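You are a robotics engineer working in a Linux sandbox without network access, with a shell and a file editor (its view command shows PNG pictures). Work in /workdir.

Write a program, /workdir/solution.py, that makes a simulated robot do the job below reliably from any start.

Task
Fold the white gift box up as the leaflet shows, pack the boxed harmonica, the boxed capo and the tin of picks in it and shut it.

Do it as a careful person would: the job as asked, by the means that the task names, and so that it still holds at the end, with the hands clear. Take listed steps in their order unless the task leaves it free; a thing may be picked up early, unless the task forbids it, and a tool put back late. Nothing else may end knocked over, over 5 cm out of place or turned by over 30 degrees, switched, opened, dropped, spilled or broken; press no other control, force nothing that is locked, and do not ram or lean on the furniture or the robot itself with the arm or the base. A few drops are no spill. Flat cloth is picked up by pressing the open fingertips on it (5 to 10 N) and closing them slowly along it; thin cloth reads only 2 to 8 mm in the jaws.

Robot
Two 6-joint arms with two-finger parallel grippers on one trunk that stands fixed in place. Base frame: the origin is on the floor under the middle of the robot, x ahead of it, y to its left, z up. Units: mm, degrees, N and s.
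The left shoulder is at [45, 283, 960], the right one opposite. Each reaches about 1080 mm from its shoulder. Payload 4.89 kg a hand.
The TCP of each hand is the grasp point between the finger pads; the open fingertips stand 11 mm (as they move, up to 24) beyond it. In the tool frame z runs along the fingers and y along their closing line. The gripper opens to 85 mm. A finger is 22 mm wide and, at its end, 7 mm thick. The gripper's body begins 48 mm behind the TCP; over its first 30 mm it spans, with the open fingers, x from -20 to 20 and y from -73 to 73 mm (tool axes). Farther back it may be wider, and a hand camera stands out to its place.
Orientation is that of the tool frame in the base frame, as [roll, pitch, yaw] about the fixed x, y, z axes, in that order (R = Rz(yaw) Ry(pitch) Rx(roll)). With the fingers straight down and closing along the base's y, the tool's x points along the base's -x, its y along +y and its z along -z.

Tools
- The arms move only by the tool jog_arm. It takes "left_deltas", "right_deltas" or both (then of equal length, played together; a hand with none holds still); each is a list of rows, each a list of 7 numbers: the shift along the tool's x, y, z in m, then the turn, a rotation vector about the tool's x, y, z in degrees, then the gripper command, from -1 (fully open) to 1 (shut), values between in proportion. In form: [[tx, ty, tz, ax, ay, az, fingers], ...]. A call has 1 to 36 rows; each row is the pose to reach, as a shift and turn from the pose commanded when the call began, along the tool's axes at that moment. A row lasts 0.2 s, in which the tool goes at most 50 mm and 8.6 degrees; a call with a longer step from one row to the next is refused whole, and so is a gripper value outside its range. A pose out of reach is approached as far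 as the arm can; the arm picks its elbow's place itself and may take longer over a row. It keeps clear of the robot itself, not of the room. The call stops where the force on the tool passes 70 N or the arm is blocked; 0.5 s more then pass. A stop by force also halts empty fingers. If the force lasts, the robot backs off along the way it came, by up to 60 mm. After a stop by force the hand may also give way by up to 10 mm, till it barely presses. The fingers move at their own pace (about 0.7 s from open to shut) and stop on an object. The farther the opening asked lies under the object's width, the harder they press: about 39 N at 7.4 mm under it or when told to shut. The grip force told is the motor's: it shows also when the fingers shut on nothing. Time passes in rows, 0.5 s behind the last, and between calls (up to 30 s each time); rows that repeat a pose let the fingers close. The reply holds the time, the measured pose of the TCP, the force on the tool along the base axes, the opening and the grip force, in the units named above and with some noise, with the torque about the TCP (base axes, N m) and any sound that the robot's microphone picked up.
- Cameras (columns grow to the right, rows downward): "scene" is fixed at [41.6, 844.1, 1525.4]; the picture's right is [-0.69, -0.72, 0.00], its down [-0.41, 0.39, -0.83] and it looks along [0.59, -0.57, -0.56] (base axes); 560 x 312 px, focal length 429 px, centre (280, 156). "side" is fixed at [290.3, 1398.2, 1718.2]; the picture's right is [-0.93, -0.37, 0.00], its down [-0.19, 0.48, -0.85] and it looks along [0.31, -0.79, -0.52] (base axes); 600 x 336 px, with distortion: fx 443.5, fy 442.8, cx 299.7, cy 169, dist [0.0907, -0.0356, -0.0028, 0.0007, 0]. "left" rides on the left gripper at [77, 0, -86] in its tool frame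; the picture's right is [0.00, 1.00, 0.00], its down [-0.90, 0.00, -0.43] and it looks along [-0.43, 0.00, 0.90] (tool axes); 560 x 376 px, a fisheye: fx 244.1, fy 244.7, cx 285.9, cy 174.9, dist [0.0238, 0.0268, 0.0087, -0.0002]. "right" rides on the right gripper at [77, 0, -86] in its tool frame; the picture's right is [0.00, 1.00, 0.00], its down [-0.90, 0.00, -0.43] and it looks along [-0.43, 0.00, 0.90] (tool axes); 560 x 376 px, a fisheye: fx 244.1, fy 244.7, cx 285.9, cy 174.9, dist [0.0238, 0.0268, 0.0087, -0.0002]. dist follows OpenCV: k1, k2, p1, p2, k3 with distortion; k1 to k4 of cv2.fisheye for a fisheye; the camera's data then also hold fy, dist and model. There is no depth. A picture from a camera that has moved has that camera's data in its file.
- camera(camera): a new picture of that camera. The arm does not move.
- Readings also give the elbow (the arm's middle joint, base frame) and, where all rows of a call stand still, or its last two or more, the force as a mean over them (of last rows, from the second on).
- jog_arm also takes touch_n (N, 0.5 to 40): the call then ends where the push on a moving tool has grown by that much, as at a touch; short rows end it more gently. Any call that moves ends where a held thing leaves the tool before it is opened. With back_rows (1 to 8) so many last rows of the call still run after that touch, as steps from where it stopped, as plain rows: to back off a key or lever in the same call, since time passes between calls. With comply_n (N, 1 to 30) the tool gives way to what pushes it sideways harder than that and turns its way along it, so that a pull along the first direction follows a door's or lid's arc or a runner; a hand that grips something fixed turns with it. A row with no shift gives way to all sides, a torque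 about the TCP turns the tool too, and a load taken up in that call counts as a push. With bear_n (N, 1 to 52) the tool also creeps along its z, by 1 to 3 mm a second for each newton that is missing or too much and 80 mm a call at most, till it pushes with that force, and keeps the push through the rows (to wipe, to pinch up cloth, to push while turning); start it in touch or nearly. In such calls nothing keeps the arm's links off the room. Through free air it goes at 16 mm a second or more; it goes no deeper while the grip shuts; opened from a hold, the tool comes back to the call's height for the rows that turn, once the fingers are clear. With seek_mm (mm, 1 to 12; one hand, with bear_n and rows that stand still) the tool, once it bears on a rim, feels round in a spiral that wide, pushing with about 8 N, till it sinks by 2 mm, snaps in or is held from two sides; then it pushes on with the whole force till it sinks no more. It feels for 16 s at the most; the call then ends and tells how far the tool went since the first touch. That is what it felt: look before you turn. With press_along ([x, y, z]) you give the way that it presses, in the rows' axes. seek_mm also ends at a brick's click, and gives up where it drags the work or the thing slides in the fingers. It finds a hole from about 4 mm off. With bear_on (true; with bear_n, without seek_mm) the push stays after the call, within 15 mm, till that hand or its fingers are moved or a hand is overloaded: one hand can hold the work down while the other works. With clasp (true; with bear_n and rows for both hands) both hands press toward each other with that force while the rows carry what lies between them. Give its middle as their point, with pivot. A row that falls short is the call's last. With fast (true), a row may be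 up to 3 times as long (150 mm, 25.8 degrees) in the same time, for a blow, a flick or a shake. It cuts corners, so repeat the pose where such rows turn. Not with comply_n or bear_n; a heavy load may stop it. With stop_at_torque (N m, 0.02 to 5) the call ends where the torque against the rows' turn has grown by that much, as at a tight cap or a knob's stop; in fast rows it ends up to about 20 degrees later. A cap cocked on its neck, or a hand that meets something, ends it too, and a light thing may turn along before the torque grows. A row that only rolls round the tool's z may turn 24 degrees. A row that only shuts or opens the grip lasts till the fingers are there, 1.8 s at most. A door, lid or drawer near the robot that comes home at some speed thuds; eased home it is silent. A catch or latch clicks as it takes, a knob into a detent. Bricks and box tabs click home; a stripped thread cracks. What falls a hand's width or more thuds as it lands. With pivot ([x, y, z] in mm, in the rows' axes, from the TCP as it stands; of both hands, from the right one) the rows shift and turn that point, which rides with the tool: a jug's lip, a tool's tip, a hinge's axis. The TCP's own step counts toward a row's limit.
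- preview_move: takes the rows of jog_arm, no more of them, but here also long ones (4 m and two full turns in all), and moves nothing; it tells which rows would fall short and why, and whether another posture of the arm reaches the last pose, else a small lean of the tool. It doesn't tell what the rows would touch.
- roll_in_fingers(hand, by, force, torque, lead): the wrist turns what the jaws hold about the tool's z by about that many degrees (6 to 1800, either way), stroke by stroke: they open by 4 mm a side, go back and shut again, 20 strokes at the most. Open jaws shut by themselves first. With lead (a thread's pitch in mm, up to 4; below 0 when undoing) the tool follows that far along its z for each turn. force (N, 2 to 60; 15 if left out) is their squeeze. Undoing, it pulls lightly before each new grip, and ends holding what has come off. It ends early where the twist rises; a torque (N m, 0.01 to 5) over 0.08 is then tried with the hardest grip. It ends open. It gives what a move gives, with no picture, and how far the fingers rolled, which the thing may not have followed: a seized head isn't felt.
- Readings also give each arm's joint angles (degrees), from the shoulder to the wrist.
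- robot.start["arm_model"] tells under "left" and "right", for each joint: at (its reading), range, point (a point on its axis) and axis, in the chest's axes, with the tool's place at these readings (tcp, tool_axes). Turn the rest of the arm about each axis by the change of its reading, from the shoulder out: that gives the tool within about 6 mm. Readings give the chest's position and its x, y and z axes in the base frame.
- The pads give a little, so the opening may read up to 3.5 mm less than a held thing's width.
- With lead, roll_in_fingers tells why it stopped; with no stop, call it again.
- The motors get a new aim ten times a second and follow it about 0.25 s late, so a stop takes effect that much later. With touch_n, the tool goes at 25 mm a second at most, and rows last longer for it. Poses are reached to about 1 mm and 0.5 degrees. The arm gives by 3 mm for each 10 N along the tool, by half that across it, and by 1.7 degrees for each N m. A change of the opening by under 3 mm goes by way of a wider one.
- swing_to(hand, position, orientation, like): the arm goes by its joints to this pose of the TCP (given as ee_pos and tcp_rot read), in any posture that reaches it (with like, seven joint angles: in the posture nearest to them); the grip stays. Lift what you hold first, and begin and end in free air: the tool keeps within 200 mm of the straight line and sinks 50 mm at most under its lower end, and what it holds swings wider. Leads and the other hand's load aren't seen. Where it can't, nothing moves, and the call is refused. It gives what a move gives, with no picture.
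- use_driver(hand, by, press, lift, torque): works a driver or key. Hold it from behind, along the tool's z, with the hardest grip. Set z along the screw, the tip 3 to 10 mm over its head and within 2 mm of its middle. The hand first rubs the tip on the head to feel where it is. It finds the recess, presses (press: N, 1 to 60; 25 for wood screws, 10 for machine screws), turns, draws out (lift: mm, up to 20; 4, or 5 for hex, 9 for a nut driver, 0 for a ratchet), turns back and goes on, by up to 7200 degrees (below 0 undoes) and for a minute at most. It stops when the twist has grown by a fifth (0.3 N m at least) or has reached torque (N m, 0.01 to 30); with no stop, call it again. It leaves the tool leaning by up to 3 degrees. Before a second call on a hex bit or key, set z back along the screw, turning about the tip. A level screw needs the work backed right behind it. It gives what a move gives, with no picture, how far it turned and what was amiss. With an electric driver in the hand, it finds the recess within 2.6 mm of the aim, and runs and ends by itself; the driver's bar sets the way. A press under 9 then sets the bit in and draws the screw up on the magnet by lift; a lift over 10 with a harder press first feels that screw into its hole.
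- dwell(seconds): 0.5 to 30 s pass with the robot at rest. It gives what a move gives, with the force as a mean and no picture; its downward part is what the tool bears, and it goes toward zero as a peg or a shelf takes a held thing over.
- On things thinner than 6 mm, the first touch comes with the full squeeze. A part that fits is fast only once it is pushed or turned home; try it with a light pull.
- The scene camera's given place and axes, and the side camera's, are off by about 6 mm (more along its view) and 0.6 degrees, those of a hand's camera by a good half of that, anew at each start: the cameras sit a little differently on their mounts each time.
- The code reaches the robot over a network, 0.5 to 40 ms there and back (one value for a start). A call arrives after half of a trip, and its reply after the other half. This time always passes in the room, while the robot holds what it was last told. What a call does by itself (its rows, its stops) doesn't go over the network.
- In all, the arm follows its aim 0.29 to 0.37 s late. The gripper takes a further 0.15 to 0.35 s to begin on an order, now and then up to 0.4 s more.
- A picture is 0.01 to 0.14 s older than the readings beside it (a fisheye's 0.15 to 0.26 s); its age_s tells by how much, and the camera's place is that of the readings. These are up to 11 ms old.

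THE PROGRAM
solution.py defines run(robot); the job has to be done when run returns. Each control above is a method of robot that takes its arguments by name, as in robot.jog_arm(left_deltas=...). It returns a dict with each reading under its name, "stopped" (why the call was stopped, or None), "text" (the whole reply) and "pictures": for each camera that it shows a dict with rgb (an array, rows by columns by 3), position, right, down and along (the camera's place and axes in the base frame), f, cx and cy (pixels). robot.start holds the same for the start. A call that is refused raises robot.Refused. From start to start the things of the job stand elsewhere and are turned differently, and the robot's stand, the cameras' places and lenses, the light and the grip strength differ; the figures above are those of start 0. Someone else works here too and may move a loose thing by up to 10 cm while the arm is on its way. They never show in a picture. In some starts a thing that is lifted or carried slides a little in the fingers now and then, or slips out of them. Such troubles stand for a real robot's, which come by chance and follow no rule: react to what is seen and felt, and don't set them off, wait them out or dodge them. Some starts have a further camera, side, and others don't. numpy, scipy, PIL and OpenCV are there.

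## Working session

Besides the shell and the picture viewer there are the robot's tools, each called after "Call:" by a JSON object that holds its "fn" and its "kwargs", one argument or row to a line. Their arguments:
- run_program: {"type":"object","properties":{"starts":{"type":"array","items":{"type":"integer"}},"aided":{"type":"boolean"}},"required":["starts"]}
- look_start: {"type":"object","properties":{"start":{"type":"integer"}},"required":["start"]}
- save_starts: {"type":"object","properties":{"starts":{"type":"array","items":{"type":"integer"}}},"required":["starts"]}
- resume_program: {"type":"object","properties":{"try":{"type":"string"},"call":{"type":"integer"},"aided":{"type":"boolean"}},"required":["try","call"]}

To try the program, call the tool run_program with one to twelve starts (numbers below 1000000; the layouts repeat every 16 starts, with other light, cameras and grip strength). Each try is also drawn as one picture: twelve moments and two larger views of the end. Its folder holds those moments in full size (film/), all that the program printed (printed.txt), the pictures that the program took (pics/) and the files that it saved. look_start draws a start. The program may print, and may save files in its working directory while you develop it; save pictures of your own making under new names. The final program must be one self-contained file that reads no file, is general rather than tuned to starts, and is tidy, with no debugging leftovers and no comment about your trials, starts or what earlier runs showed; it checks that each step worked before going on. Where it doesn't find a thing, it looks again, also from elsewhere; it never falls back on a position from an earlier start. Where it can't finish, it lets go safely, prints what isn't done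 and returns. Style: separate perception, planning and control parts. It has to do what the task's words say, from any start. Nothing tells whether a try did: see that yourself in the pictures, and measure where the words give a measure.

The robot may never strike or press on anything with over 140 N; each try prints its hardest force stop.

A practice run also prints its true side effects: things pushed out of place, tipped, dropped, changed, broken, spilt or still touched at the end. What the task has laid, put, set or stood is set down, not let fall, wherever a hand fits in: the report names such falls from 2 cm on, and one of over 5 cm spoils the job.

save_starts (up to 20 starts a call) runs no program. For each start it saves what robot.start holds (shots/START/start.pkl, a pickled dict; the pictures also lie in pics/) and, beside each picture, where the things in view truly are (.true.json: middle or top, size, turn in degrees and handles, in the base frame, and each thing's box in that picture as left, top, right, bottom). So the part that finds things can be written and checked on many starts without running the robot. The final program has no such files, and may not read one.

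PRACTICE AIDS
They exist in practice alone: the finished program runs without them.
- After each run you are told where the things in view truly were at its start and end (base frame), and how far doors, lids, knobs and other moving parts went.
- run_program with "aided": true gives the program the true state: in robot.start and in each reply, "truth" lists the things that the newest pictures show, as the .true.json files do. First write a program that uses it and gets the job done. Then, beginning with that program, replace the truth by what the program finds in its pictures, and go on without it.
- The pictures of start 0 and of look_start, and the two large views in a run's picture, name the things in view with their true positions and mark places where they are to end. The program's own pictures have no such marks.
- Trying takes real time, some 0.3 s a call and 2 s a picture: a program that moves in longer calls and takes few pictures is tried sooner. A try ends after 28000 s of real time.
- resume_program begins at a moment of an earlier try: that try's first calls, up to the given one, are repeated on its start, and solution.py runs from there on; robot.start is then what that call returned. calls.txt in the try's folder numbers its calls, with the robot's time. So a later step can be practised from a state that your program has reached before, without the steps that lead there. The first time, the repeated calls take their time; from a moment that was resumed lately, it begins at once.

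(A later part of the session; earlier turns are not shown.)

Call:
{"fn": "run_program", "kwargs": {
  "starts": [20,27,28,29,30,32,33,34,35,36,37,38],
  "aided": true
}}

```text
start 20: the program ran to its end; ended at 727 s after 280 calls; force stops 0; side effects: none; picture: runs/054_start20/film.png
truly, at the start (base frame, mm): white gift box middle [801.0, -156.0, 741.0], turned -7.0 degrees; boxed harmonica middle [715.0, 382.0, 750.0], turned 169.0 degrees; white gift box inside top [801.0, -154.0, 743.0], turned -7.0 degrees; boxed capo middle [801.0, -462.0, 749.0], turned 113.0 degrees; tin of picks middle [926.0, 396.0, 748.0], turned 33.0 degrees; white gift box left front ear middle [680.0, -255.0, 741.0], turned to -0.0 degrees (shut 90.0, open 0.0); white gift box left side middle [693.0, -143.0, 741.0], turned to -0.0 degrees (shut 90.0, open 0.0); white gift box lid flap middle [839.0, 166.0, 741.0], turned to -0.0 degrees (shut 90.0, open 0.0); white gift box left lid wing middle [730.0, 79.0, 741.0], turned to 0.0 degrees (shut 90.0, open 0.0); white gift box front wall middle [787.0, -269.0, 741.0], turned to -0.0 degrees (shut 90.0, open 0.0); white gift box left back ear middle [707.0, -32.0, 741.0], turned to 0.0 degrees (shut 90.0, open 0.0); white gift box wall top middle [784.0, -298.0, 741.0], turned to -0.0 degrees (shut 90.0, open 0.0); white gift box inner wall middle [781.0, -327.0, 741.0], turned to -0.0 degrees (shut 90.0, open 0.0); white gift box lid middle [827.0, 64.0, 741.0], turned to 0.0 degrees (shut 90.0, open 0.0); white gift box back wall middle [814.0, -44.0, 741.0], turned to -0.0 degrees (shut 90.0, open 0.0); white gift box right lid wing middle [924.0, 56.0, 741.0], turned to 0.0 degrees (shut 90.0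, open 0.0)
truly, at the end (base frame, mm): white gift box middle [773.0, -81.0, 741.0], turned -1.0 degrees; white gift box inside top [773.0, -80.0, 743.0], turned -1.0 degrees; boxed capo middle [799.0, -110.0, 752.0], turned 179.0 degrees; tin of picks middle [793.0, -37.0, 751.0], turned -91.0 degrees; white gift box wall top middle [772.0, -165.0, 795.0], turned to 78.5 degrees (shut 90.0, open 0.0); white gift box left front ear middle [720.0, -164.0, 768.0], turned to 89.6 degrees (shut 90.0, open 0.0); white gift box front wall middle [772.0, -168.0, 768.0], turned to 89.6 degrees (shut 90.0, open 0.0); white gift box inner wall middle [772.0, -161.0, 770.0], turned to 100.6 degrees (shut 90.0, open 0.0); white gift box lid flap middle [772.0, -156.0, 766.0], turned to 85.4 degrees (shut 90.0, open 0.0); white gift box right front ear middle [825.0, -165.0, 768.0], turned to 89.6 degrees (shut 90.0, open 0.0); white gift box lid middle [773.0, -74.0, 791.0], turned to 94.4 degrees (shut 90.0, open 0.0); white gift box left lid wing middle [697.0, -76.0, 771.0], turned to 92.7 degrees (shut 90.0, open 0.0); white gift box left side middle [692.0, -80.0, 768.0], turned to 89.7 degrees (shut 90.0, open 0.0); white gift box right lid wing middle [849.0, -78.0, 771.0], turned to 93.3 degrees (shut 90.0, open 0.0); white gift box right side middle [855.0, -82.0, 768.0], turned to 89.7 degrees (shut 90.0, open 0.0); white gift box left back ear middle [722.0, 3.0, 768.0], turned to 89.6 degrees (shut 90.0, open 0.0)
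truly, parts that move: white gift box left front ear turns from 90 (shut) to 0 (open) degrees: -0 at the start, -37.1 to 156.5 on the way, 89.6 at the end; white gift box left side turns from 90 (shut) to 0 (open) degrees: -0 at the start, -0 to 148.8 on the way, 89.7 at the end; white gift box lid flap turns from 90 (shut) to 0 (open) degrees: -0 at the start, -0 to 137.4 on the way, 85.4 at the end; white gift box left lid wing turns from 90 (shut) to 0 (open) degrees: 0 at the start, 0 to 164.1 on the way, 92.7 at the end; white gift box front wall turns from 90 (shut) to 0 (open) degrees: -0 at the start, -0.1 to 90.5 on the way, 89.6 at the end; white gift box left back ear turns from 90 (shut) to 0 (open) degrees: 0 at the start, -37.1 to 155.7 on the way, 89.6 at the end; white gift box wall top turns from 90 (shut) to 0 (open) degrees: -0 at the start, -0 to 80.5 on the way, 78.5 at the end; white gift box inner wall turns from 90 (shut) to 0 (open) degrees: -0 at the start, -0 to 124.1 on the way, 100.6 at the end
OK 0:27s 1:66s 2:235s 3:270s 4:339s 5:387s 6:483s 7:526s 8:618s 9:723s

start 27: the program ran to its end; ended at 714 s after 286 calls; force stops 0; side effects: none; picture: runs/054_start27/film.png
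truly, at the start (base frame, mm): white gift box middle [780.0, -125.0, 741.0], turned 13.0 degrees; boxed harmonica middle [863.0, 390.0, 750.0], turned -107.0 degrees; white gift box inside top [780.0, -124.0, 743.0], turned 13.0 degrees; boxed capo middle [783.0, -374.0, 749.0], turned -16.0 degrees; tin of picks middle [667.0, 381.0, 748.0], turned 171.0 degrees; white gift box left side middle [675.0, -151.0, 741.0], turned to -0.0 degrees (shut 90.0, open 0.0); white gift box left front ear middle [701.0, -260.0, 741.0], turned to -0.0 degrees (shut 90.0, open 0.0); white gift box left back ear middle [649.0, -41.0, 741.0], turned to 0.0 degrees (shut 90.0, open 0.0); white gift box front wall middle [806.0, -235.0, 741.0], turned to -0.0 degrees (shut 90.0, open 0.0); white gift box wall top middle [813.0, -265.0, 741.0], turned to -0.0 degrees (shut 90.0, open 0.0); white gift box back wall middle [753.0, -15.0, 741.0], turned to -0.0 degrees (shut 90.0, open 0.0); white gift box lid flap middle [704.0, 190.0, 741.0], turned to -0.0 degrees (shut 90.0, open 0.0); white gift box inner wall middle [820.0, -293.0, 741.0], turned to -0.0 degrees (shut 90.0, open 0.0); white gift box left lid wing middle [633.0, 70.0, 741.0], turned to 0.0 degrees (shut 90.0, open 0.0); white gift box right side middle [885.0, -100.0, 741.0], turned to -0.0 degrees (shut 90.0, open 0.0); white gift box lid middle [728.0, 90.0, 741.0], turned to 0.0 degrees (shut 90.0, open 0.0)
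truly, at the end (base frame, mm): white gift box middle [725.0, -82.0, 741.0], turned 0.0 degrees; boxed harmonica middle [698.0, -80.0, 753.0], turned 179.0 degrees; white gift box inside top [725.0, -80.0, 743.0], turned 0.0 degrees; boxed capo middle [750.0, -110.0, 752.0], turned 0.0 degrees; tin of picks middle [745.0, -39.0, 751.0], turned 89.0 degrees; white gift box wall top middle [724.0, -165.0, 795.0], turned to 78.4 degrees (shut 90.0, open 0.0); white gift box front wall middle [724.0, -168.0, 768.0], turned to 89.6 degrees (shut 90.0, open 0.0); white gift box inner wall middle [724.0, -161.0, 770.0], turned to 100.7 degrees (shut 90.0, open 0.0); white gift box left front ear middle [672.0, -165.0, 768.0], turned to 89.6 degrees (shut 90.0, open 0.0); white gift box lid flap middle [724.0, -157.0, 766.0], turned to 86.4 degrees (shut 90.0, open 0.0); white gift box right front ear middle [777.0, -165.0, 768.0], turned to 89.6 degrees (shut 90.0, open 0.0); white gift box lid middle [725.0, -75.0, 791.0], turned to 93.6 degrees (shut 90.0, open 0.0); white gift box left lid wing middle [649.0, -77.0, 771.0], turned to 93.9 degrees (shut 90.0, open 0.0); white gift box left side middle [643.0, -81.0, 768.0], turned to 89.6 degrees (shut 90.0, open 0.0); white gift box right lid wing middle [801.0, -79.0, 771.0], turned to 94.4 degrees (shut 90.0, open 0.0); white gift box right side middle [807.0, -82.0, 768.0], turned to 89.6 degrees (shut 90.0, open 0.0)
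truly, parts that move: white gift box left side turns from 90 (shut) to 0 (open) degrees: -0 at the start, -0 to 148.5 on the way, 89.6 at the end; white gift box left front ear turns from 90 (shut) to 0 (open) degrees: -0 at the start, -36 to 152.6 on the way, 89.6 at the end; white gift box left back ear turns from 90 (shut) to 0 (open) degrees: 0 at the start, -36 to 158 on the way, 89.5 at the end; white gift box front wall turns from 90 (shut) to 0 (open) degrees: -0 at the start, -0.1 to 90.5 on the way, 89.6 at the end; white gift box wall top turns from 90 (shut) to 0 (open) degrees: -0 at the start, -0 to 80.4 on the way, 78.4 at the end; white gift box back wall turns from 90 (shut) to 0 (open) degrees: -0 at the start, -0.2 to 90.5 on the way, 88.7 at the end; white gift box lid flap turns from 90 (shut) to 0 (open) degrees: -0 at the start, -0 to 137.9 on the way, 86.4 at the end; white gift box inner wall turns from 90 (shut) to 0 (open) degrees: -0 at the start, -0 to 123.4 on the way, 100.7 at the end
OK 0:25s 1:81s 2:248s 3:281s 4:342s 5:389s 6:482s 7:524s 8:607s 9:711s

start 28: the program ran to its end; ended at 747 s after 301 calls; force stops 0; side effects: none; picture: runs/054_start28/film.png
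truly, at the start (base frame, mm): white gift box middle [770.0, -162.0, 741.0], turned 8.0 degrees; boxed harmonica middle [624.0, 323.0, 750.0], turned -177.0 degrees; white gift box inside top [770.0, -160.0, 743.0], turned 8.0 degrees; boxed capo middle [677.0, -499.0, 749.0], turned -8.0 degrees; tin of picks middle [790.0, 259.0, 748.0], turned -103.0 degrees; white gift box left front ear middle [678.0, -288.0, 741.0], turned to -0.0 degrees (shut 90.0, open 0.0); white gift box inner wall middle [793.0, -332.0, 741.0], turned to -0.0 degrees (shut 90.0, open 0.0); white gift box left lid wing middle [642.0, 48.0, 741.0], turned to 0.0 degrees (shut 90.0, open 0.0); white gift box wall top middle [789.0, -303.0, 741.0], turned to -0.0 degrees (shut 90.0, open 0.0); white gift box front wall middle [785.0, -274.0, 741.0], turned to -0.0 degrees (shut 90.0, open 0.0); white gift box lid flap middle [725.0, 160.0, 741.0], turned to -0.0 degrees (shut 90.0, open 0.0); white gift box lid middle [739.0, 58.0, 741.0], turned to 0.0 degrees (shut 90.0, open 0.0); white gift box left side middle [663.0, -176.0, 741.0], turned to -0.0 degrees (shut 90.0, open 0.0); white gift box left back ear middle [647.0, -65.0, 741.0], turned to 0.0 degrees (shut 90.0, open 0.0); white gift box right front ear middle [892.0, -258.0, 741.0], turned to -0.0 degrees (shut 90.0, open 0.0); white gift box back wall middle [754.0, -49.0, 741.0], turned to -0.0 degrees (shut 90.0, open 0.0)
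truly, at the end (base frame, mm): white gift box middle [675.0, -79.0, 741.0], turned 0.0 degrees; boxed harmonica middle [646.0, -80.0, 753.0], turned 178.0 degrees; white gift box inside top [675.0, -77.0, 743.0], turned 0.0 degrees; boxed capo middle [699.0, -107.0, 752.0], turned -1.0 degrees; tin of picks middle [694.0, -32.0, 751.0], turned -90.0 degrees; white gift box wall top middle [675.0, -163.0, 795.0], turned to 78.3 degrees (shut 90.0, open 0.0); white gift box front wall middle [674.0, -166.0, 768.0], turned to 89.6 degrees (shut 90.0, open 0.0); white gift box inner wall middle [675.0, -159.0, 770.0], turned to 100.8 degrees (shut 90.0, open 0.0); white gift box left front ear middle [622.0, -162.0, 768.0], turned to 89.6 degrees (shut 90.0, open 0.0); white gift box lid flap middle [675.0, -155.0, 766.0], turned to 86.4 degrees (shut 90.0, open 0.0); white gift box right front ear middle [727.0, -163.0, 768.0], turned to 89.6 degrees (shut 90.0, open 0.0); white gift box lid middle [675.0, -73.0, 791.0], turned to 93.6 degrees (shut 90.0, open 0.0); white gift box left lid wing middle [599.0, -75.0, 771.0], turned to 93.0 degrees (shut 90.0, open 0.0); white gift box right lid wing middle [751.0, -76.0, 771.0], turned to 93.4 degrees (shut 90.0, open 0.0); white gift box left side middle [593.0, -78.0, 768.0], turned to 89.6 degrees (shut 90.0, open 0.0); white gift box right side middle [757.0, -80.0, 768.0], turned to 89.6 degrees (shut 90.0, open 0.0)
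truly, parts that move: white gift box left front ear turns from 90 (shut) to 0 (open) degrees: -0 at the start, -27.9 to 157.3 on the way, 89.6 at the end; white gift box inner wall turns from 90 (shut) to 0 (open) degrees: -0 at the start, -0 to 125 on the way, 100.8 at the end; white gift box left lid wing turns from 90 (shut) to 0 (open) degrees: 0 at the start, 0 to 164.7 on the way, 93 at the end; white gift box wall top turns from 90 (shut) to 0 (open) degrees: -0 at the start, -0 to 80.3 on the way, 78.3 at the end; white gift box front wall turns from 90 (shut) to 0 (open) degrees: -0 at the start, -0.1 to 90.6 on the way, 89.6 at the end; white gift box lid flap turns from 90 (shut) to 0 (open) degrees: -0 at the start, -0 to 136.9 on the way, 86.4 at the end; white gift box lid turns from 90 (shut) to 0 (open) degrees: 0 at the start, -0.7 to 93.6 on the way, 93.6 at the end; white gift box left side turns from 90 (shut) to 0 (open) degrees: -0 at the start, -0 to 146.6 on the way, 89.6 at the end
OK 0:25s 1:104s 2:272s 3:305s 4:370s 5:417s 6:512s 7:554s 8:640s 9:744s

start 29: the program ran to its end; ended at 725 s after 284 calls; force stops 0; side effects: none; picture: runs/054_start29/film.png
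truly, at the start (base frame, mm): white gift box middle [717.0, -162.0, 741.0], turned -29.0 degrees; boxed harmonica middle [722.0, 424.0, 750.0], turned -171.0 degrees; white gift box inside top [717.0, -161.0, 743.0], turned -29.0 degrees; boxed capo middle [640.0, -417.0, 749.0], turned 122.0 degrees; tin of picks middle [854.0, 262.0, 748.0], turned -85.0 degrees; white gift box wall top middle [648.0, -288.0, 741.0], turned to -0.0 degrees (shut 90.0, open 0.0); white gift box front wall middle [662.0, -262.0, 741.0], turned to -0.0 degrees (shut 90.0, open 0.0); white gift box inner wall middle [634.0, -314.0, 741.0], turned to -0.0 degrees (shut 90.0, open 0.0); white gift box left front ear middle [568.0, -209.0, 741.0], turned to -0.0 degrees (shut 90.0, open 0.0); white gift box right front ear middle [757.0, -313.0, 741.0], turned to -0.0 degrees (shut 90.0, open 0.0); white gift box left side middle [622.0, -110.0, 741.0], turned to -0.0 degrees (shut 90.0, open 0.0); white gift box right side middle [811.0, -214.0, 741.0], turned to -0.0 degrees (shut 90.0, open 0.0); white gift box back wall middle [771.0, -63.0, 741.0], turned to -0.0 degrees (shut 90.0, open 0.0); white gift box left back ear middle [676.0, -12.0, 741.0], turned to 0.0 degrees (shut 90.0, open 0.0); white gift box right back ear middle [865.0, -115.0, 741.0], turned to 0.0 degrees (shut 90.0, open 0.0); white gift box left lid wing middle [739.0, 82.0, 741.0], turned to 0.0 degrees (shut 90.0, open 0.0)
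truly, at the end (base frame, mm): white gift box middle [677.0, -124.0, 741.0], turned -1.0 degrees; boxed harmonica middle [649.0, -123.0, 753.0], turned 179.0 degrees; boxed capo middle [702.0, -153.0, 752.0], turned 179.0 degrees; tin of picks middle [697.0, -78.0, 751.0], turned 180.0 degrees; white gift box wall top middle [676.0, -207.0, 795.0], turned to 78.3 degrees (shut 90.0, open 0.0); white gift box inner wall middle [676.0, -203.0, 770.0], turned to 100.8 degrees (shut 90.0, open 0.0); white gift box front wall middle [676.0, -210.0, 768.0], turned to 89.6 degrees (shut 90.0, open 0.0); white gift box lid flap middle [676.0, -199.0, 766.0], turned to 86.7 degrees (shut 90.0, open 0.0); white gift box left front ear middle [624.0, -206.0, 768.0], turned to 89.6 degrees (shut 90.0, open 0.0); white gift box lid middle [677.0, -118.0, 791.0], turned to 93.3 degrees (shut 90.0, open 0.0); white gift box right lid wing middle [753.0, -121.0, 770.0], turned to 93.1 degrees (shut 90.0, open 0.0); white gift box left lid wing middle [602.0, -119.0, 770.0], turned to 94.2 degrees (shut 90.0, open 0.0); white gift box right side middle [759.0, -124.0, 768.0], turned to 89.6 degrees (shut 90.0, open 0.0); white gift box left side middle [595.0, -123.0, 768.0], turned to 89.6 degrees (shut 90.0, open 0.0); white gift box back wall middle [678.0, -36.0, 768.0], turned to 89.0 degrees (shut 90.0, open 0.0); white gift box left back ear middle [626.0, -39.0, 768.0], turned to 89.5 degrees (shut 90.0, open 0.0)
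truly, parts that move: white gift box wall top turns from 90 (shut) to 0 (open) degrees: -0 at the start, -0 to 80.4 on the way, 78.3 at the end; white gift box front wall turns from 90 (shut) to 0 (open) degrees: -0 at the start, -0.1 to 90.5 on the way, 89.6 at the end; white gift box inner wall turns from 90 (shut) to 0 (open) degrees: -0 at the start, -0 to 123.8 on the way, 100.8 at the end; white gift box left front ear turns from 90 (shut) to 0 (open) degrees: -0 at the start, -41.5 to 156.9 on the way, 89.6 at the end; white gift box right front ear turns from 90 (shut) to 0 (open) degrees: -0 at the start, -27.7 to 152.8 on the way, 89.6 at the end; white gift box left side turns from 90 (shut) to 0 (open) degrees: -0 at the start, -0 to 149.9 on the way, 89.6 at the end; white gift box right side turns from 90 (shut) to 0 (open) degrees: -0 at the start, -0 to 146.1 on the way, 89.6 at the end; white gift box back wall turns from 90 (shut) to 0 (open) degrees: -0 at the start, -0.2 to 90.5 on the way, 89 at the end
OK 0:25s 1:76s 2:244s 3:277s 4:342s 5:389s 6:485s 7:528s 8:617s 9:722s

start 30: the program ran to its end; ended at 720 s after 278 calls; force stops 0; side effects: none; picture: runs/054_start30/film.png
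truly, at the start (base frame, mm): white gift box middle [800.0, -102.0, 741.0], turned 16.0 degrees; boxed harmonica middle [987.0, 381.0, 750.0], turned 101.0 degrees; white gift box inside top [799.0, -100.0, 743.0], turned 16.0 degrees; boxed capo middle [697.0, -381.0, 749.0], turned -71.0 degrees; tin of picks middle [855.0, 390.0, 748.0], turned 78.0 degrees; white gift box left front ear middle [727.0, -240.0, 741.0], turned to -0.0 degrees (shut 90.0, open 0.0); white gift box lid flap middle [711.0, 210.0, 741.0], turned to -0.0 degrees (shut 90.0, open 0.0); white gift box inner wall middle [847.0, -268.0, 741.0], turned to -0.0 degrees (shut 90.0, open 0.0); white gift box wall top middle [839.0, -240.0, 741.0], turned to -0.0 degrees (shut 90.0, open 0.0); white gift box left side middle [696.0, -132.0, 741.0], turned to -0.0 degrees (shut 90.0, open 0.0); white gift box front wall middle [831.0, -211.0, 741.0], turned to -0.0 degrees (shut 90.0, open 0.0); white gift box lid middle [739.0, 111.0, 741.0], turned to 0.0 degrees (shut 90.0, open 0.0); white gift box right lid wing middle [832.0, 141.0, 741.0], turned to 0.0 degrees (shut 90.0, open 0.0); white gift box left lid wing middle [645.0, 88.0, 741.0], turned to 0.0 degrees (shut 90.0, open 0.0); white gift box left back ear middle [665.0, -23.0, 741.0], turned to 0.0 degrees (shut 90.0, open 0.0); white gift box right front ear middle [934.0, -181.0, 741.0], turned to -0.0 degrees (shut 90.0, open 0.0)
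truly, at the end (base frame, mm): white gift box middle [727.0, -83.0, 741.0], turned 0.0 degrees; boxed harmonica middle [699.0, -86.0, 753.0], turned -1.0 degrees; white gift box inside top [727.0, -81.0, 743.0], turned 0.0 degrees; boxed capo middle [752.0, -110.0, 752.0], turned 0.0 degrees; tin of picks middle [746.0, -38.0, 751.0], turned 1.0 degrees; white gift box wall top middle [727.0, -166.0, 795.0], turned to 78.6 degrees (shut 90.0, open 0.0); white gift box front wall middle [727.0, -170.0, 768.0], turned to 89.6 degrees (shut 90.0, open 0.0); white gift box inner wall middle [727.0, -163.0, 770.0], turned to 100.5 degrees (shut 90.0, open 0.0); white gift box left front ear middle [675.0, -167.0, 768.0], turned to 89.6 degrees (shut 90.0, open 0.0); white gift box lid flap middle [727.0, -159.0, 766.0], turned to 86.4 degrees (shut 90.0, open 0.0); white gift box right front ear middle [780.0, -166.0, 768.0], turned to 89.6 degrees (shut 90.0, open 0.0); white gift box lid middle [727.0, -77.0, 791.0], turned to 93.6 degrees (shut 90.0, open 0.0); white gift box left side middle [645.0, -84.0, 768.0], turned to 89.6 degrees (shut 90.0, open 0.0); white gift box right side middle [808.0, -82.0, 768.0], turned to 89.6 degrees (shut 90.0, open 0.0); white gift box back wall middle [726.0, 4.0, 768.0], turned to 88.7 degrees (shut 90.0, open 0.0); white gift box left back ear middle [674.0, 0.0, 768.0], turned to 89.5 degrees (shut 90.0, open 0.0)
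truly, parts that move: white gift box left front ear turns from 90 (shut) to 0 (open) degrees: -0 at the start, -36.9 to 156.7 on the way, 89.6 at the end; white gift box lid flap turns from 90 (shut) to 0 (open) degrees: -0 at the start, -0 to 137.5 on the way, 86.4 at the end; white gift box inner wall turns from 90 (shut) to 0 (open) degrees: -0 at the start, -0 to 123.1 on the way, 100.5 at the end; white gift box wall top turns from 90 (shut) to 0 (open) degrees: -0 at the start, -0 to 80.6 on the way, 78.6 at the end; white gift box left side turns from 90 (shut) to 0 (open) degrees: -0 at the start, -0 to 148.7 on the way, 89.6 at the end; white gift box front wall turns from 90 (shut) to 0 (open) degrees: -0 at the start, -0.1 to 90.5 on the way, 89.6 at the end; white gift box lid turns from 90 (shut) to 0 (open) degrees: 0 at the start, -0.6 to 93.6 on the way, 93.6 at the end; white gift box right lid wing turns from 90 (shut) to 0 (open) degrees: 0 at the start, 0 to 166.3 on the way, 94 at the end
OK 0:26s 1:74s 2:243s 3:276s 4:338s 5:386s 6:479s 7:523s 8:611s 9:716s

start 32: the program ran to its end; ended at 769 s after 297 calls; force stops 0; side effects: none; picture: runs/054_start32/film.png
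truly, at the start (base frame, mm): white gift box middle [833.0, -120.0, 741.0], turned 37.0 degrees; boxed harmonica middle [766.0, 389.0, 750.0], turned 127.0 degrees; white gift box inside top [832.0, -118.0, 743.0], turned 37.0 degrees; boxed capo middle [803.0, -343.0, 749.0], turned -118.0 degrees; tin of picks middle [919.0, 384.0, 748.0], turned 149.0 degrees; white gift box left side middle [747.0, -185.0, 741.0], turned to -0.0 degrees (shut 90.0, open 0.0); white gift box left back ear middle [679.0, -95.0, 741.0], turned to 0.0 degrees (shut 90.0, open 0.0); white gift box left front ear middle [815.0, -274.0, 741.0], turned to -0.0 degrees (shut 90.0, open 0.0); white gift box back wall middle [765.0, -29.0, 741.0], turned to -0.0 degrees (shut 90.0, open 0.0); white gift box left lid wing middle [620.0, 1.0, 741.0], turned to 0.0 degrees (shut 90.0, open 0.0); white gift box front wall middle [902.0, -210.0, 741.0], turned to -0.0 degrees (shut 90.0, open 0.0); white gift box wall top middle [920.0, -234.0, 741.0], turned to -0.0 degrees (shut 90.0, open 0.0); white gift box lid middle [700.0, 57.0, 741.0], turned to -0.0 degrees (shut 90.0, open 0.0); white gift box inner wall middle [937.0, -257.0, 741.0], turned to -0.0 degrees (shut 90.0, open 0.0); white gift box lid flap middle [637.0, 139.0, 741.0], turned to -0.0 degrees (shut 90.0, open 0.0); white gift box right side middle [919.0, -54.0, 741.0], turned to -0.0 degrees (shut 90.0, open 0.0)
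truly, at the end (base frame, mm): white gift box middle [778.0, -75.0, 741.0], turned -1.0 degrees; white gift box inside top [778.0, -73.0, 743.0], turned -1.0 degrees; boxed capo middle [803.0, -103.0, 752.0], turned -1.0 degrees; tin of picks middle [798.0, -28.0, 751.0], turned 179.0 degrees; white gift box wall top middle [777.0, -158.0, 795.0], turned to 78.5 degrees (shut 90.0, open 0.0); white gift box left front ear middle [725.0, -158.0, 768.0], turned to 89.6 degrees (shut 90.0, open 0.0); white gift box front wall middle [777.0, -162.0, 768.0], turned to 89.6 degrees (shut 90.0, open 0.0); white gift box inner wall middle [777.0, -155.0, 770.0], turned to 100.6 degrees (shut 90.0, open 0.0); white gift box lid flap middle [777.0, -150.0, 771.0], turned to 87.0 degrees (shut 90.0, open 0.0); white gift box right front ear middle [829.0, -159.0, 768.0], turned to 89.6 degrees (shut 90.0, open 0.0); white gift box lid middle [778.0, -68.0, 794.0], turned to 92.7 degrees (shut 90.0, open 0.0); white gift box left lid wing middle [702.0, -70.0, 773.0], turned to 93.2 degrees (shut 90.0, open 0.0); white gift box left side middle [696.0, -74.0, 768.0], turned to 89.6 degrees (shut 90.0, open 0.0); white gift box right lid wing middle [854.0, -72.0, 773.0], turned to 92.8 degrees (shut 90.0, open 0.0); white gift box right side middle [860.0, -76.0, 768.0], turned to 89.6 degrees (shut 90.0, open 0.0); white gift box left back ear middle [727.0, 9.0, 768.0], turned to 89.5 degrees (shut 90.0, open 0.0)
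truly, parts that move: white gift box left side turns from 90 (shut) to 0 (open) degrees: -0 at the start, -0 to 147.1 on the way, 89.6 at the end; white gift box left back ear turns from 90 (shut) to 0 (open) degrees: 0 at the start, -29.3 to 154.5 on the way, 89.5 at the end; white gift box left front ear turns from 90 (shut) to 0 (open) degrees: -0 at the start, -29.3 to 156.3 on the way, 89.6 at the end; white gift box back wall turns from 90 (shut) to 0 (open) degrees: -0 at the start, -0.2 to 90.5 on the way, 88.2 at the end; white gift box left lid wing turns from 90 (shut) to 0 (open) degrees: 0 at the start, -0.4 to 164.8 on the way, 93.2 at the end; white gift box front wall turns from 90 (shut) to 0 (open) degrees: -0 at the start, -0.1 to 90.5 on the way, 89.6 at the end; white gift box wall top turns from 90 (shut) to 0 (open) degrees: -0 at the start, -0 to 80.6 on the way, 78.5 at the end; white gift box lid turns from 90 (shut) to 0 (open) degrees: -0 at the start, -0.6 to 93 on the way, 92.7 at the end
OK 0:30s 1:98s 2:266s 3:300s 4:384s 5:432s 6:530s 7:573s 8:663s 9:766s

start 33: the program ran to its end; ended at 822 s after 297 calls; force stops 0; side effects: none; picture: runs/054_start33/film.png
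truly, at the start (base frame, mm): white gift box middle [846.0, -147.0, 741.0], turned 13.0 degrees; boxed harmonica middle [789.0, 303.0, 750.0], turned 168.0 degrees; white gift box inside top [846.0, -146.0, 743.0], turned 13.0 degrees; boxed capo middle [898.0, -417.0, 749.0], turned -103.0 degrees; tin of picks middle [912.0, 454.0, 748.0], turned -70.0 degrees; white gift box lid flap middle [772.0, 169.0, 741.0], turned to -0.0 degrees (shut 90.0, open 0.0); white gift box left back ear middle [715.0, -62.0, 741.0], turned to 0.0 degrees (shut 90.0, open 0.0); white gift box left side middle [741.0, -172.0, 741.0], turned to -0.0 degrees (shut 90.0, open 0.0); white gift box left front ear middle [766.0, -282.0, 741.0], turned to -0.0 degrees (shut 90.0, open 0.0); white gift box left lid wing middle [700.0, 49.0, 741.0], turned to 0.0 degrees (shut 90.0, open 0.0); white gift box lid middle [796.0, 68.0, 741.0], turned to -0.0 degrees (shut 90.0, open 0.0); white gift box back wall middle [820.0, -37.0, 741.0], turned to -0.0 degrees (shut 90.0, open 0.0); white gift box right lid wing middle [890.0, 93.0, 741.0], turned to 0.0 degrees (shut 90.0, open 0.0)
truly, at the end (base frame, mm): white gift box middle [822.0, -84.0, 741.0], turned -2.0 degrees; boxed harmonica middle [795.0, -81.0, 753.0], turned 178.0 degrees; white gift box inside top [822.0, -82.0, 743.0], turned -2.0 degrees; boxed capo middle [847.0, -113.0, 752.0], turned -2.0 degrees; tin of picks middle [839.0, -42.0, 751.0], turned 179.0 degrees; white gift box wall top middle [820.0, -167.0, 795.0], turned to 78.1 degrees (shut 90.0, open 0.0); white gift box left front ear middle [767.0, -165.0, 768.0], turned to 89.6 degrees (shut 90.0, open 0.0); white gift box front wall middle [820.0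, -170.0, 768.0], turned to 89.6 degrees (shut 90.0, open 0.0); white gift box inner wall middle [820.0, -163.0, 770.0], turned to 101.0 degrees (shut 90.0, open 0.0); white gift box lid flap middle [820.0, -159.0, 766.0], turned to 85.8 degrees (shut 90.0, open 0.0); white gift box right front ear middle [872.0, -169.0, 768.0], turned to 89.6 degrees (shut 90.0, open 0.0); white gift box lid middle [822.0, -77.0, 791.0], turned to 94.1 degrees (shut 90.0, open 0.0); white gift box left side middle [740.0, -81.0, 768.0], turned to 89.6 degrees (shut 90.0, open 0.0); white gift box left lid wing middle [747.0, -77.0, 771.0], turned to 94.6 degrees (shut 90.0, open 0.0); white gift box right lid wing middle [898.0, -82.0, 771.0], turned to 93.8 degrees (shut 90.0, open 0.0); white gift box right side middle [904.0, -86.0, 768.0], turned to 89.6 degrees (shut 90.0, open 0.0)
truly, parts that move: white gift box lid flap turns from 90 (shut) to 0 (open) degrees: -0 at the start, -0 to 134.2 on the way, 85.8 at the end; white gift box left back ear turns from 90 (shut) to 0 (open) degrees: 0 at the start, -27.3 to 158.8 on the way, 89.5 at the end; white gift box left side turns from 90 (shut) to 0 (open) degrees: -0 at the start, -0 to 145.9 on the way, 89.6 at the end; white gift box left front ear turns from 90 (shut) to 0 (open) degrees: -0 at the start, -27.3 to 159.5 on the way, 89.6 at the end; white gift box left lid wing turns from 90 (shut) to 0 (open) degrees: 0 at the start, -0.1 to 166.9 on the way, 94.6 at the end; white gift box lid turns from 90 (shut) to 0 (open) degrees: -0 at the start, -0.7 to 94.1 on the way, 94.1 at the end; white gift box back wall turns from 90 (shut) to 0 (open) degrees: -0 at the start, -0.2 to 90.5 on the way, 88.1 at the end; white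 gift box right lid wing turns from 90 (shut) to 0 (open) degrees: 0 at the start, 0 to 165.4 on the way, 93.8 at the end
OK 0:28s 1:88s 2:333s 3:367s 4:432s 5:480s 6:579s 7:622s 8:711s 9:818s

start 34: the program ran to its end; ended at 785 s after 318 calls; force stops 0; side effects: none; picture: runs/054_start34/film.png
truly, at the start (base frame, mm): white gift box middle [757.0, -132.0, 741.0], turned 5.0 degrees; boxed harmonica middle [740.0, 423.0, 750.0], turned -166.0 degrees; white gift box inside top [756.0, -130.0, 743.0], turned 5.0 degrees; boxed capo middle [777.0, -374.0, 749.0], turned 135.0 degrees; tin of picks middle [921.0, 388.0, 748.0], turned 145.0 degrees; white gift box lid flap middle [727.0, 192.0, 741.0], turned to -0.0 degrees (shut 90.0, open 0.0); white gift box left front ear middle [659.0, -254.0, 741.0], turned to -0.0 degrees (shut 90.0, open 0.0); white gift box lid middle [736.0, 89.0, 741.0], turned to 0.0 degrees (shut 90.0, open 0.0); white gift box wall top middle [770.0, -274.0, 741.0], turned to -0.0 degrees (shut 90.0, open 0.0); white gift box inner wall middle [773.0, -304.0, 741.0], turned to -0.0 degrees (shut 90.0, open 0.0); white gift box left lid wing middle [639.0, 83.0, 741.0], turned to 0.0 degrees (shut 90.0, open 0.0); white gift box front wall middle [767.0, -245.0, 741.0], turned to -0.0 degrees (shut 90.0, open 0.0); white gift box left side middle [649.0, -142.0, 741.0], turned to 0.0 degrees (shut 90.0, open 0.0); white gift box right lid wing middle [833.0, 101.0, 741.0], turned to 0.0 degrees (shut 90.0, open 0.0); white gift box right front ear middle [875.0, -234.0, 741.0], turned to -0.0 degrees (shut 90.0, open 0.0); white gift box back wall middle [746.0, -19.0, 741.0], turned to -0.0 degrees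 (shut 90.0, open 0.0)
truly, at the end (base frame, mm): white gift box middle [726.0, -78.0, 741.0], turned 0.0 degrees; boxed harmonica middle [697.0, -77.0, 753.0], turned -180.0 degrees; boxed capo middle [751.0, -106.0, 752.0], turned -180.0 degrees; tin of picks middle [745.0, -31.0, 751.0], turned -180.0 degrees; white gift box wall top middle [726.0, -161.0, 795.0], turned to 78.5 degrees (shut 90.0, open 0.0); white gift box front wall middle [726.0, -165.0, 768.0], turned to 89.6 degrees (shut 90.0, open 0.0); white gift box inner wall middle [726.0, -158.0, 770.0], turned to 100.6 degrees (shut 90.0, open 0.0); white gift box left front ear middle [674.0, -162.0, 768.0], turned to 89.6 degrees (shut 90.0, open 0.0); white gift box lid flap middle [726.0, -153.0, 767.0], turned to 85.6 degrees (shut 90.0, open 0.0); white gift box right front ear middle [778.0, -161.0, 768.0], turned to 89.6 degrees (shut 90.0, open 0.0); white gift box lid middle [726.0, -71.0, 792.0], turned to 94.3 degrees (shut 90.0, open 0.0); white gift box left lid wing middle [649.0, -74.0, 771.0], turned to 92.4 degrees (shut 90.0, open 0.0); white gift box left side middle [644.0, -78.0, 768.0], turned to 89.7 degrees (shut 90.0, open 0.0); white gift box right lid wing middle [801.0, -73.0, 771.0], turned to 93.3 degrees (shut 90.0, open 0.0); white gift box right side middle [807.0, -78.0, 768.0], turned to 89.7 degrees (shut 90.0, open 0.0); white gift box back wall middle [725.0, 10.0, 768.0], turned to 87.7 degrees (shut 90.0, open 0.0)
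truly, parts that move: white gift box lid flap turns from 90 (shut) to 0 (open) degrees: -0 at the start, -0 to 136.9 on the way, 85.6 at the end; white gift box left front ear turns from 90 (shut) to 0 (open) degrees: -0 at the start, -39.1 to 157.4 on the way, 89.6 at the end; white gift box lid turns from 90 (shut) to 0 (open) degrees: 0 at the start, -0.6 to 94.3 on the way, 94.3 at the end; white gift box wall top turns from 90 (shut) to 0 (open) degrees: -0 at the start, -0 to 80.9 on the way, 78.5 at the end; white gift box inner wall turns from 90 (shut) to 0 (open) degrees: -0 at the start, -0 to 124 on the way, 100.6 at the end; white gift box left lid wing turns from 90 (shut) to 0 (open) degrees: 0 at the start, 0 to 163.6 on the way, 92.4 at the end; white gift box front wall turns from 90 (shut) to 0 (open) degrees: -0 at the start, -0.1 to 90.5 on the way, 89.6 at the end; white gift box left side turns from 90 (shut) to 0 (open) degrees: 0 at the start, 0 to 149.3 on the way, 89.7 at the end
OK 0:25s 1:81s 2:250s 3:284s 4:347s 5:394s 6:490s 7:532s 8:618s 9:782s

start 35: the program ran to its end; ended at 770 s after 309 calls; force stops 0; side effects: none; picture: runs/054_start35/film.png
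truly, at the start (base frame, mm): white gift box middle [755.0, -102.0, 741.0], turned 2.0 degrees; boxed harmonica middle [786.0, 318.0, 750.0], turned -90.0 degrees; white gift box inside top [755.0, -100.0, 743.0], turned 2.0 degrees; boxed capo middle [643.0, -340.0, 749.0], turned 12.0 degrees; tin of picks middle [680.0, 300.0, 748.0], turned 13.0 degrees; white gift box left front ear middle [650.0, -217.0, 741.0], turned to -0.0 degrees (shut 90.0, open 0.0); white gift box left side middle [647.0, -105.0, 741.0], turned to -0.0 degrees (shut 90.0, open 0.0); white gift box wall top middle [759.0, -245.0, 741.0], turned to -0.0 degrees (shut 90.0, open 0.0); white gift box front wall middle [758.0, -215.0, 741.0], turned to -0.0 degrees (shut 90.0, open 0.0); white gift box inner wall middle [760.0, -274.0, 741.0], turned to -0.0 degrees (shut 90.0, open 0.0); white gift box left lid wing middle [651.0, 120.0, 741.0], turned to 0.0 degrees (shut 90.0, open 0.0); white gift box left back ear middle [644.0, 8.0, 741.0], turned to 0.0 degrees (shut 90.0, open 0.0); white gift box lid flap middle [746.0, 223.0, 741.0], turned to -0.0 degrees (shut 90.0, open 0.0); white gift box lid middle [749.0, 119.0, 741.0], turned to 0.0 degrees (shut 90.0, open 0.0); white gift box right front ear middle [866.0, -211.0, 741.0], turned to -0.0 degrees (shut 90.0, open 0.0); white gift box back wall middle [752.0, 11.0, 741.0], turned to -0.0 degrees (shut 90.0, open 0.0)
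truly, at the end (base frame, mm): white gift box middle [679.0, -76.0, 741.0], turned 0.0 degrees; boxed harmonica middle [650.0, -76.0, 753.0], turned 180.0 degrees; white gift box inside top [679.0, -74.0, 743.0], turned 0.0 degrees; boxed capo middle [703.0, -104.0, 752.0], turned 1.0 degrees; tin of picks middle [698.0, -28.0, 751.0], turned 0.0 degrees; white gift box wall top middle [679.0, -159.0, 795.0], turned to 78.8 degrees (shut 90.0, open 0.0); white gift box front wall middle [679.0, -162.0, 768.0], turned to 89.6 degrees (shut 90.0, open 0.0); white gift box inner wall middle [679.0, -155.0, 770.0], turned to 100.3 degrees (shut 90.0, open 0.0); white gift box left front ear middle [627.0, -159.0, 768.0], turned to 89.6 degrees (shut 90.0, open 0.0); white gift box lid flap middle [679.0, -151.0, 766.0], turned to 85.4 degrees (shut 90.0, open 0.0); white gift box right front ear middle [731.0, -159.0, 768.0], turned to 89.6 degrees (shut 90.0, open 0.0); white gift box lid middle [679.0, -69.0, 791.0], turned to 94.4 degrees (shut 90.0, open 0.0); white gift box left lid wing middle [603.0, -71.0, 771.0], turned to 93.9 degrees (shut 90.0, open 0.0); white gift box right lid wing middle [755.0, -71.0, 771.0], turned to 93.0 degrees (shut 90.0, open 0.0); white gift box left side middle [597.0, -76.0, 768.0], turned to 89.6 degrees (shut 90.0, open 0.0); white gift box right side middle [760.0, -75.0, 768.0], turned to 89.6 degrees (shut 90.0, open 0.0)
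truly, parts that move: white gift box left front ear turns from 90 (shut) to 0 (open) degrees: -0 at the start, -27.9 to 157.4 on the way, 89.6 at the end; white gift box left side turns from 90 (shut) to 0 (open) degrees: -0 at the start, -0 to 146.6 on the way, 89.6 at the end; white gift box wall top turns from 90 (shut) to 0 (open) degrees: -0 at the start, -0 to 80.9 on the way, 78.8 at the end; white gift box front wall turns from 90 (shut) to 0 (open) degrees: -0 at the start, -0.1 to 90.5 on the way, 89.6 at the end; white gift box inner wall turns from 90 (shut) to 0 (open) degrees: -0 at the start, -0 to 124.1 on the way, 100.3 at the end; white gift box left lid wing turns from 90 (shut) to 0 (open) degrees: 0 at the start, 0 to 166.3 on the way, 93.9 at the end; white gift box left back ear turns from 90 (shut) to 0 (open) degrees: 0 at the start, -27.9 to 151.7 on the way, 89.5 at the end; white gift box lid flap turns from 90 (shut) to 0 (open) degrees: -0 at the start, -0 to 135.8 on the way, 85.4 at the end
OK 0:25s 1:124s 2:292s 3:325s 4:392s 5:439s 6:535s 7:578s 8:663s 9:766s

start 36: the program ran to its end; ended at 712 s after 276 calls; force stops 0; side effects: none; picture: runs/054_start36/film.png
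truly, at the start (base frame, mm): white gift box middle [801.0, -156.0, 741.0], turned -7.0 degrees; boxed harmonica middle [715.0, 382.0, 750.0], turned 169.0 degrees; white gift box inside top [801.0, -154.0, 743.0], turned -7.0 degrees; boxed capo middle [801.0, -462.0, 749.0], turned 113.0 degrees; tin of picks middle [926.0, 396.0, 748.0], turned 33.0 degrees; white gift box left front ear middle [680.0, -255.0, 741.0], turned to -0.0 degrees (shut 90.0, open 0.0); white gift box wall top middle [784.0, -298.0, 741.0], turned to -0.0 degrees (shut 90.0, open 0.0); white gift box inner wall middle [781.0, -327.0, 741.0], turned to -0.0 degrees (shut 90.0, open 0.0); white gift box front wall middle [787.0, -269.0, 741.0], turned to -0.0 degrees (shut 90.0, open 0.0); white gift box left side middle [693.0, -143.0, 741.0], turned to -0.0 degrees (shut 90.0, open 0.0); white gift box left lid wing middle [730.0, 79.0, 741.0], turned to 0.0 degrees (shut 90.0, open 0.0); white gift box lid flap middle [839.0, 166.0, 741.0], turned to -0.0 degrees (shut 90.0, open 0.0); white gift box lid middle [827.0, 64.0, 741.0], turned to 0.0 degrees (shut 90.0, open 0.0); white gift box right front ear middle [895.0, -280.0, 741.0], turned to -0.0 degrees (shut 90.0, open 0.0); white gift box left back ear middle [707.0, -32.0, 741.0], turned to 0.0 degrees (shut 90.0, open 0.0); white gift box right side middle [908.0, -169.0, 741.0], turned to -0.0 degrees (shut 90.0, open 0.0)
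truly, at the end (base frame, mm): white gift box middle [775.0, -80.0, 741.0], turned -2.0 degrees; boxed harmonica middle [746.0, -80.0, 753.0], turned 179.0 degrees; white gift box inside top [776.0, -78.0, 743.0], turned -2.0 degrees; boxed capo middle [800.0, -107.0, 752.0], turned 178.0 degrees; tin of picks middle [797.0, -34.0, 751.0], turned -92.0 degrees; white gift box wall top middle [773.0, -163.0, 795.0], turned to 78.5 degrees (shut 90.0, open 0.0); white gift box left front ear middle [720.0, -162.0, 768.0], turned to 89.6 degrees (shut 90.0, open 0.0); white gift box front wall middle [773.0, -167.0, 768.0], turned to 89.6 degrees (shut 90.0, open 0.0); white gift box inner wall middle [773.0, -160.0, 770.0], turned to 100.6 degrees (shut 90.0, open 0.0); white gift box lid flap middle [773.0, -156.0, 766.0], turned to 86.8 degrees (shut 90.0, open 0.0); white gift box right front ear middle [825.0, -165.0, 768.0], turned to 89.6 degrees (shut 90.0, open 0.0); white gift box lid middle [776.0, -74.0, 791.0], turned to 93.2 degrees (shut 90.0, open 0.0); white gift box left lid wing middle [700.0, -74.0, 771.0], turned to 94.6 degrees (shut 90.0, open 0.0); white gift box left side middle [694.0, -77.0, 768.0], turned to 89.5 degrees (shut 90.0, open 0.0); white gift box right lid wing middle [852.0, -79.0, 770.0], turned to 92.7 degrees (shut 90.0, open 0.0); white gift box right side middle [857.0, -83.0, 768.0], turned to 89.5 degrees (shut 90.0, open 0.0)
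truly, parts that move: white gift box left front ear turns from 90 (shut) to 0 (open) degrees: -0 at the start, -45.8 to 160.3 on the way, 89.6 at the end; white gift box wall top turns from 90 (shut) to 0 (open) degrees: -0 at the start, -0 to 80.5 on the way, 78.5 at the end; white gift box inner wall turns from 90 (shut) to 0 (open) degrees: -0 at the start, -0 to 125.4 on the way, 100.6 at the end; white gift box front wall turns from 90 (shut) to 0 (open) degrees: -0 at the start, -0.1 to 90.6 on the way, 89.6 at the end; white gift box left side turns from 90 (shut) to 0 (open) degrees: -0 at the start, -0 to 151 on the way, 89.5 at the end; white gift box left lid wing turns from 90 (shut) to 0 (open) degrees: 0 at the start, 0 to 167.2 on the way, 94.6 at the end; white gift box lid flap turns from 90 (shut) to 0 (open) degrees: -0 at the start, -0 to 136.8 on the way, 86.8 at the end; white gift box lid turns from 90 (shut) to 0 (open) degrees: 0 at the start, -0.7 to 93.2 on the way, 93.2 at the end
OK 0:25s 1:64s 2:232s 3:265s 4:331s 5:378s 6:472s 7:515s 8:603s 9:708s

start 37: the program ran to its end; ended at 739 s after 291 calls; force stops 0; side effects: none; picture: runs/054_start37/film.png
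truly, at the start (base frame, mm): white gift box middle [774.0, -118.0, 741.0], turned 0.0 degrees; boxed harmonica middle [674.0, 309.0, 750.0], turned 19.0 degrees; white gift box inside top [774.0, -116.0, 743.0], turned 0.0 degrees; boxed capo middle [728.0, -374.0, 749.0], turned -173.0 degrees; tin of picks middle [794.0, 473.0, 748.0], turned -106.0 degrees; white gift box lid flap middle [777.0, 207.0, 741.0], turned to -0.0 degrees (shut 90.0, open 0.0); white gift box left lid wing middle [678.0, 107.0, 741.0], turned to 0.0 degrees (shut 90.0, open 0.0); white gift box lid middle [776.0, 103.0, 741.0], turned to 0.0 degrees (shut 90.0, open 0.0); white gift box right lid wing middle [874.0, 106.0, 741.0], turned to 0.0 degrees (shut 90.0, open 0.0); white gift box left front ear middle [666.0, -230.0, 741.0], turned to -0.0 degrees (shut 90.0, open 0.0); white gift box left back ear middle [667.0, -5.0, 741.0], turned to 0.0 degrees (shut 90.0, open 0.0); white gift box back wall middle [775.0, -5.0, 741.0], turned to -0.0 degrees (shut 90.0, open 0.0); white gift box left side middle [666.0, -117.0, 741.0], turned to -0.0 degrees (shut 90.0, open 0.0); white gift box right back ear middle [883.0, -6.0, 741.0], turned to 0.0 degrees (shut 90.0, open 0.0); white gift box wall top middle [773.0, -261.0, 741.0], turned to -0.0 degrees (shut 90.0, open 0.0); white gift box front wall middle [774.0, -231.0, 741.0], turned to -0.0 degrees (shut 90.0, open 0.0)
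truly, at the end (base frame, mm): white gift box middle [726.0, -78.0, 741.0], turned 0.0 degrees; boxed harmonica middle [698.0, -78.0, 753.0], turned 0.0 degrees; white gift box inside top [726.0, -76.0, 743.0], turned 0.0 degrees; boxed capo middle [752.0, -105.0, 752.0], turned -180.0 degrees; tin of picks middle [745.0, -32.0, 751.0], turned -89.0 degrees; white gift box wall top middle [726.0, -161.0, 795.0], turned to 78.6 degrees (shut 90.0, open 0.0); white gift box front wall middle [726.0, -165.0, 768.0], turned to 89.6 degrees (shut 90.0, open 0.0); white gift box inner wall middle [726.0, -158.0, 770.0], turned to 100.5 degrees (shut 90.0, open 0.0); white gift box left front ear middle [674.0, -162.0, 768.0], turned to 89.6 degrees (shut 90.0, open 0.0); white gift box lid flap middle [726.0, -153.0, 766.0], turned to 85.6 degrees (shut 90.0, open 0.0); white gift box right front ear middle [779.0, -161.0, 768.0], turned to 89.6 degrees (shut 90.0, open 0.0); white gift box lid middle [726.0, -71.0, 791.0], turned to 94.3 degrees (shut 90.0, open 0.0); white gift box left lid wing middle [650.0, -74.0, 771.0], turned to 94.8 degrees (shut 90.0, open 0.0); white gift box left side middle [644.0, -78.0, 768.0], turned to 89.6 degrees (shut 90.0, open 0.0); white gift box right side middle [807.0, -77.0, 768.0], turned to 89.6 degrees (shut 90.0, open 0.0); white gift box back wall middle [725.0, 10.0, 768.0], turned to 87.9 degrees (shut 90.0, open 0.0)
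truly, parts that move: white gift box lid flap turns from 90 (shut) to 0 (open) degrees: -0 at the start, -0 to 136.2 on the way, 85.6 at the end; white gift box left lid wing turns from 90 (shut) to 0 (open) degrees: 0 at the start, 0 to 167.5 on the way, 94.8 at the end; white gift box lid turns from 90 (shut) to 0 (open) degrees: 0 at the start, -0.6 to 94.3 on the way, 94.3 at the end; white gift box right lid wing turns from 90 (shut) to 0 (open) degrees: 0 at the start, 0 to 166.3 on the way, 94 at the end; white gift box left front ear turns from 90 (shut) to 0 (open) degrees: -0 at the start, -34.3 to 158 on the way, 89.6 at the end; white gift box left back ear turns from 90 (shut) to 0 (open) degrees: 0 at the start, -34.2 to 160.3 on the way, 89.5 at the end; white gift box back wall turns from 90 (shut) to 0 (open) degrees: -0 at the start, -0.2 to 90.5 on the way, 87.9 at the end; white gift box left side turns from 90 (shut) to 0 (open) degrees: -0 at the start, -0 to 148.2 on the way, 89.6 at the end
OK 0:25s 1:85s 2:254s 3:288s 4:357s 5:405s 6:504s 7:547s 8:630s 9:736s

start 38: the program ran to its end; ended at 769 s after 297 calls; force stops 0; side effects: none; picture: runs/054_start38/film.png
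truly, at the start (base frame, mm): white gift box middle [758.0, -11.0, 741.0], turned -9.0 degrees; boxed harmonica middle [866.0, 397.0, 750.0], turned -177.0 degrees; white gift box inside top [758.0, -9.0, 743.0], turned -9.0 degrees; boxed capo middle [812.0, -314.0, 749.0], turned -139.0 degrees; tin of picks middle [770.0, 479.0, 748.0], turned -150.0 degrees; white gift box left front ear middle [635.0, -106.0, 741.0], turned to -0.0 degrees (shut 90.0, open 0.0); white gift box inner wall middle [732.0, -181.0, 741.0], turned to -0.0 degrees (shut 90.0, open 0.0); white gift box wall top middle [737.0, -152.0, 741.0], turned to -0.0 degrees (shut 90.0, open 0.0); white gift box front wall middle [741.0, -123.0, 741.0], turned to -0.0 degrees (shut 90.0, open 0.0); white gift box left side middle [651.0, 6.0, 741.0], turned to -0.0 degrees (shut 90.0, open 0.0); white gift box left lid wing middle [695.0, 226.0, 741.0], turned to 0.0 degrees (shut 90.0, open 0.0); white gift box right front ear middle [848.0, -138.0, 741.0], turned to -0.0 degrees (shut 90.0, open 0.0); white gift box left back ear middle [668.0, 117.0, 741.0], turned to 0.0 degrees (shut 90.0, open 0.0)
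truly, at the end (base frame, mm): white gift box middle [674.0, -55.0, 741.0], turned 0.0 degrees; white gift box inside top [674.0, -54.0, 743.0], turned 0.0 degrees; boxed capo middle [699.0, -85.0, 752.0], turned 180.0 degrees; white gift box wall top middle [674.0, -139.0, 795.0], turned to 78.9 degrees (shut 90.0, open 0.0); white gift box front wall middle [674.0, -142.0, 768.0], turned to 89.6 degrees (shut 90.0, open 0.0); white gift box inner wall middle [674.0, -135.0, 770.0], turned to 100.2 degrees (shut 90.0, open 0.0); white gift box right front ear middle [726.0, -139.0, 768.0], turned to 89.6 degrees (shut 90.0, open 0.0); white gift box left front ear middle [622.0, -139.0, 768.0], turned to 89.6 degrees (shut 90.0, open 0.0); white gift box lid middle [674.0, -49.0, 791.0], turned to 94.0 degrees (shut 90.0, open 0.0); white gift box right lid wing middle [749.0, -51.0, 771.0], turned to 94.8 degrees (shut 90.0, open 0.0); white gift box right side middle [756.0, -55.0, 768.0], turned to 89.6 degrees (shut 90.0, open 0.0); white gift box left side middle [592.0, -55.0, 768.0], turned to 89.6 degrees (shut 90.0, open 0.0); white gift box back wall middle [674.0, 32.0, 768.0], turned to 88.3 degrees (shut 90.0, open 0.0); white gift box right back ear middle [727.0, 28.0, 768.0], turned to 89.5 degrees (shut 90.0, open 0.0); white gift box left back ear middle [622.0, 28.0, 768.0], turned to 89.5 degrees (shut 90.0, open 0.0)
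truly, parts that move: white gift box left front ear turns from 90 (shut) to 0 (open) degrees: -0 at the start, -54.5 to 157.3 on the way, 89.6 at the end; white gift box inner wall turns from 90 (shut) to 0 (open) degrees: -0 at the start, -0 to 125.2 on the way, 100.2 at the end; white gift box wall top turns from 90 (shut) to 0 (open) degrees: -0 at the start, -0 to 81 on the way, 78.9 at the end; white gift box front wall turns from 90 (shut) to 0 (open) degrees: -0 at the start, -0.1 to 90.5 on the way, 89.6 at the end; white gift box left side turns from 90 (shut) to 0 (open) degrees: -0 at the start, -0 to 153.4 on the way, 89.6 at the end; white gift box left lid wing turns from 90 (shut) to 0 (open) degrees: 0 at the start, 0 to 166.5 on the way, 94.4 at the end; white gift box right front ear turns from 90 (shut) to 0 (open) degrees: -0 at the start, -27.9 to 156.6 on the way, 89.6 at the end; white gift box left back ear turns from 90 (shut) to 0 (open) degrees: 0 at the start, -54.5 to 156.9 on the way, 89.5 at the end
OK 0:25s 1:64s 2:233s 3:266s 4:332s 5:380s 6:480s 7:543s 8:659s 9:765s
```

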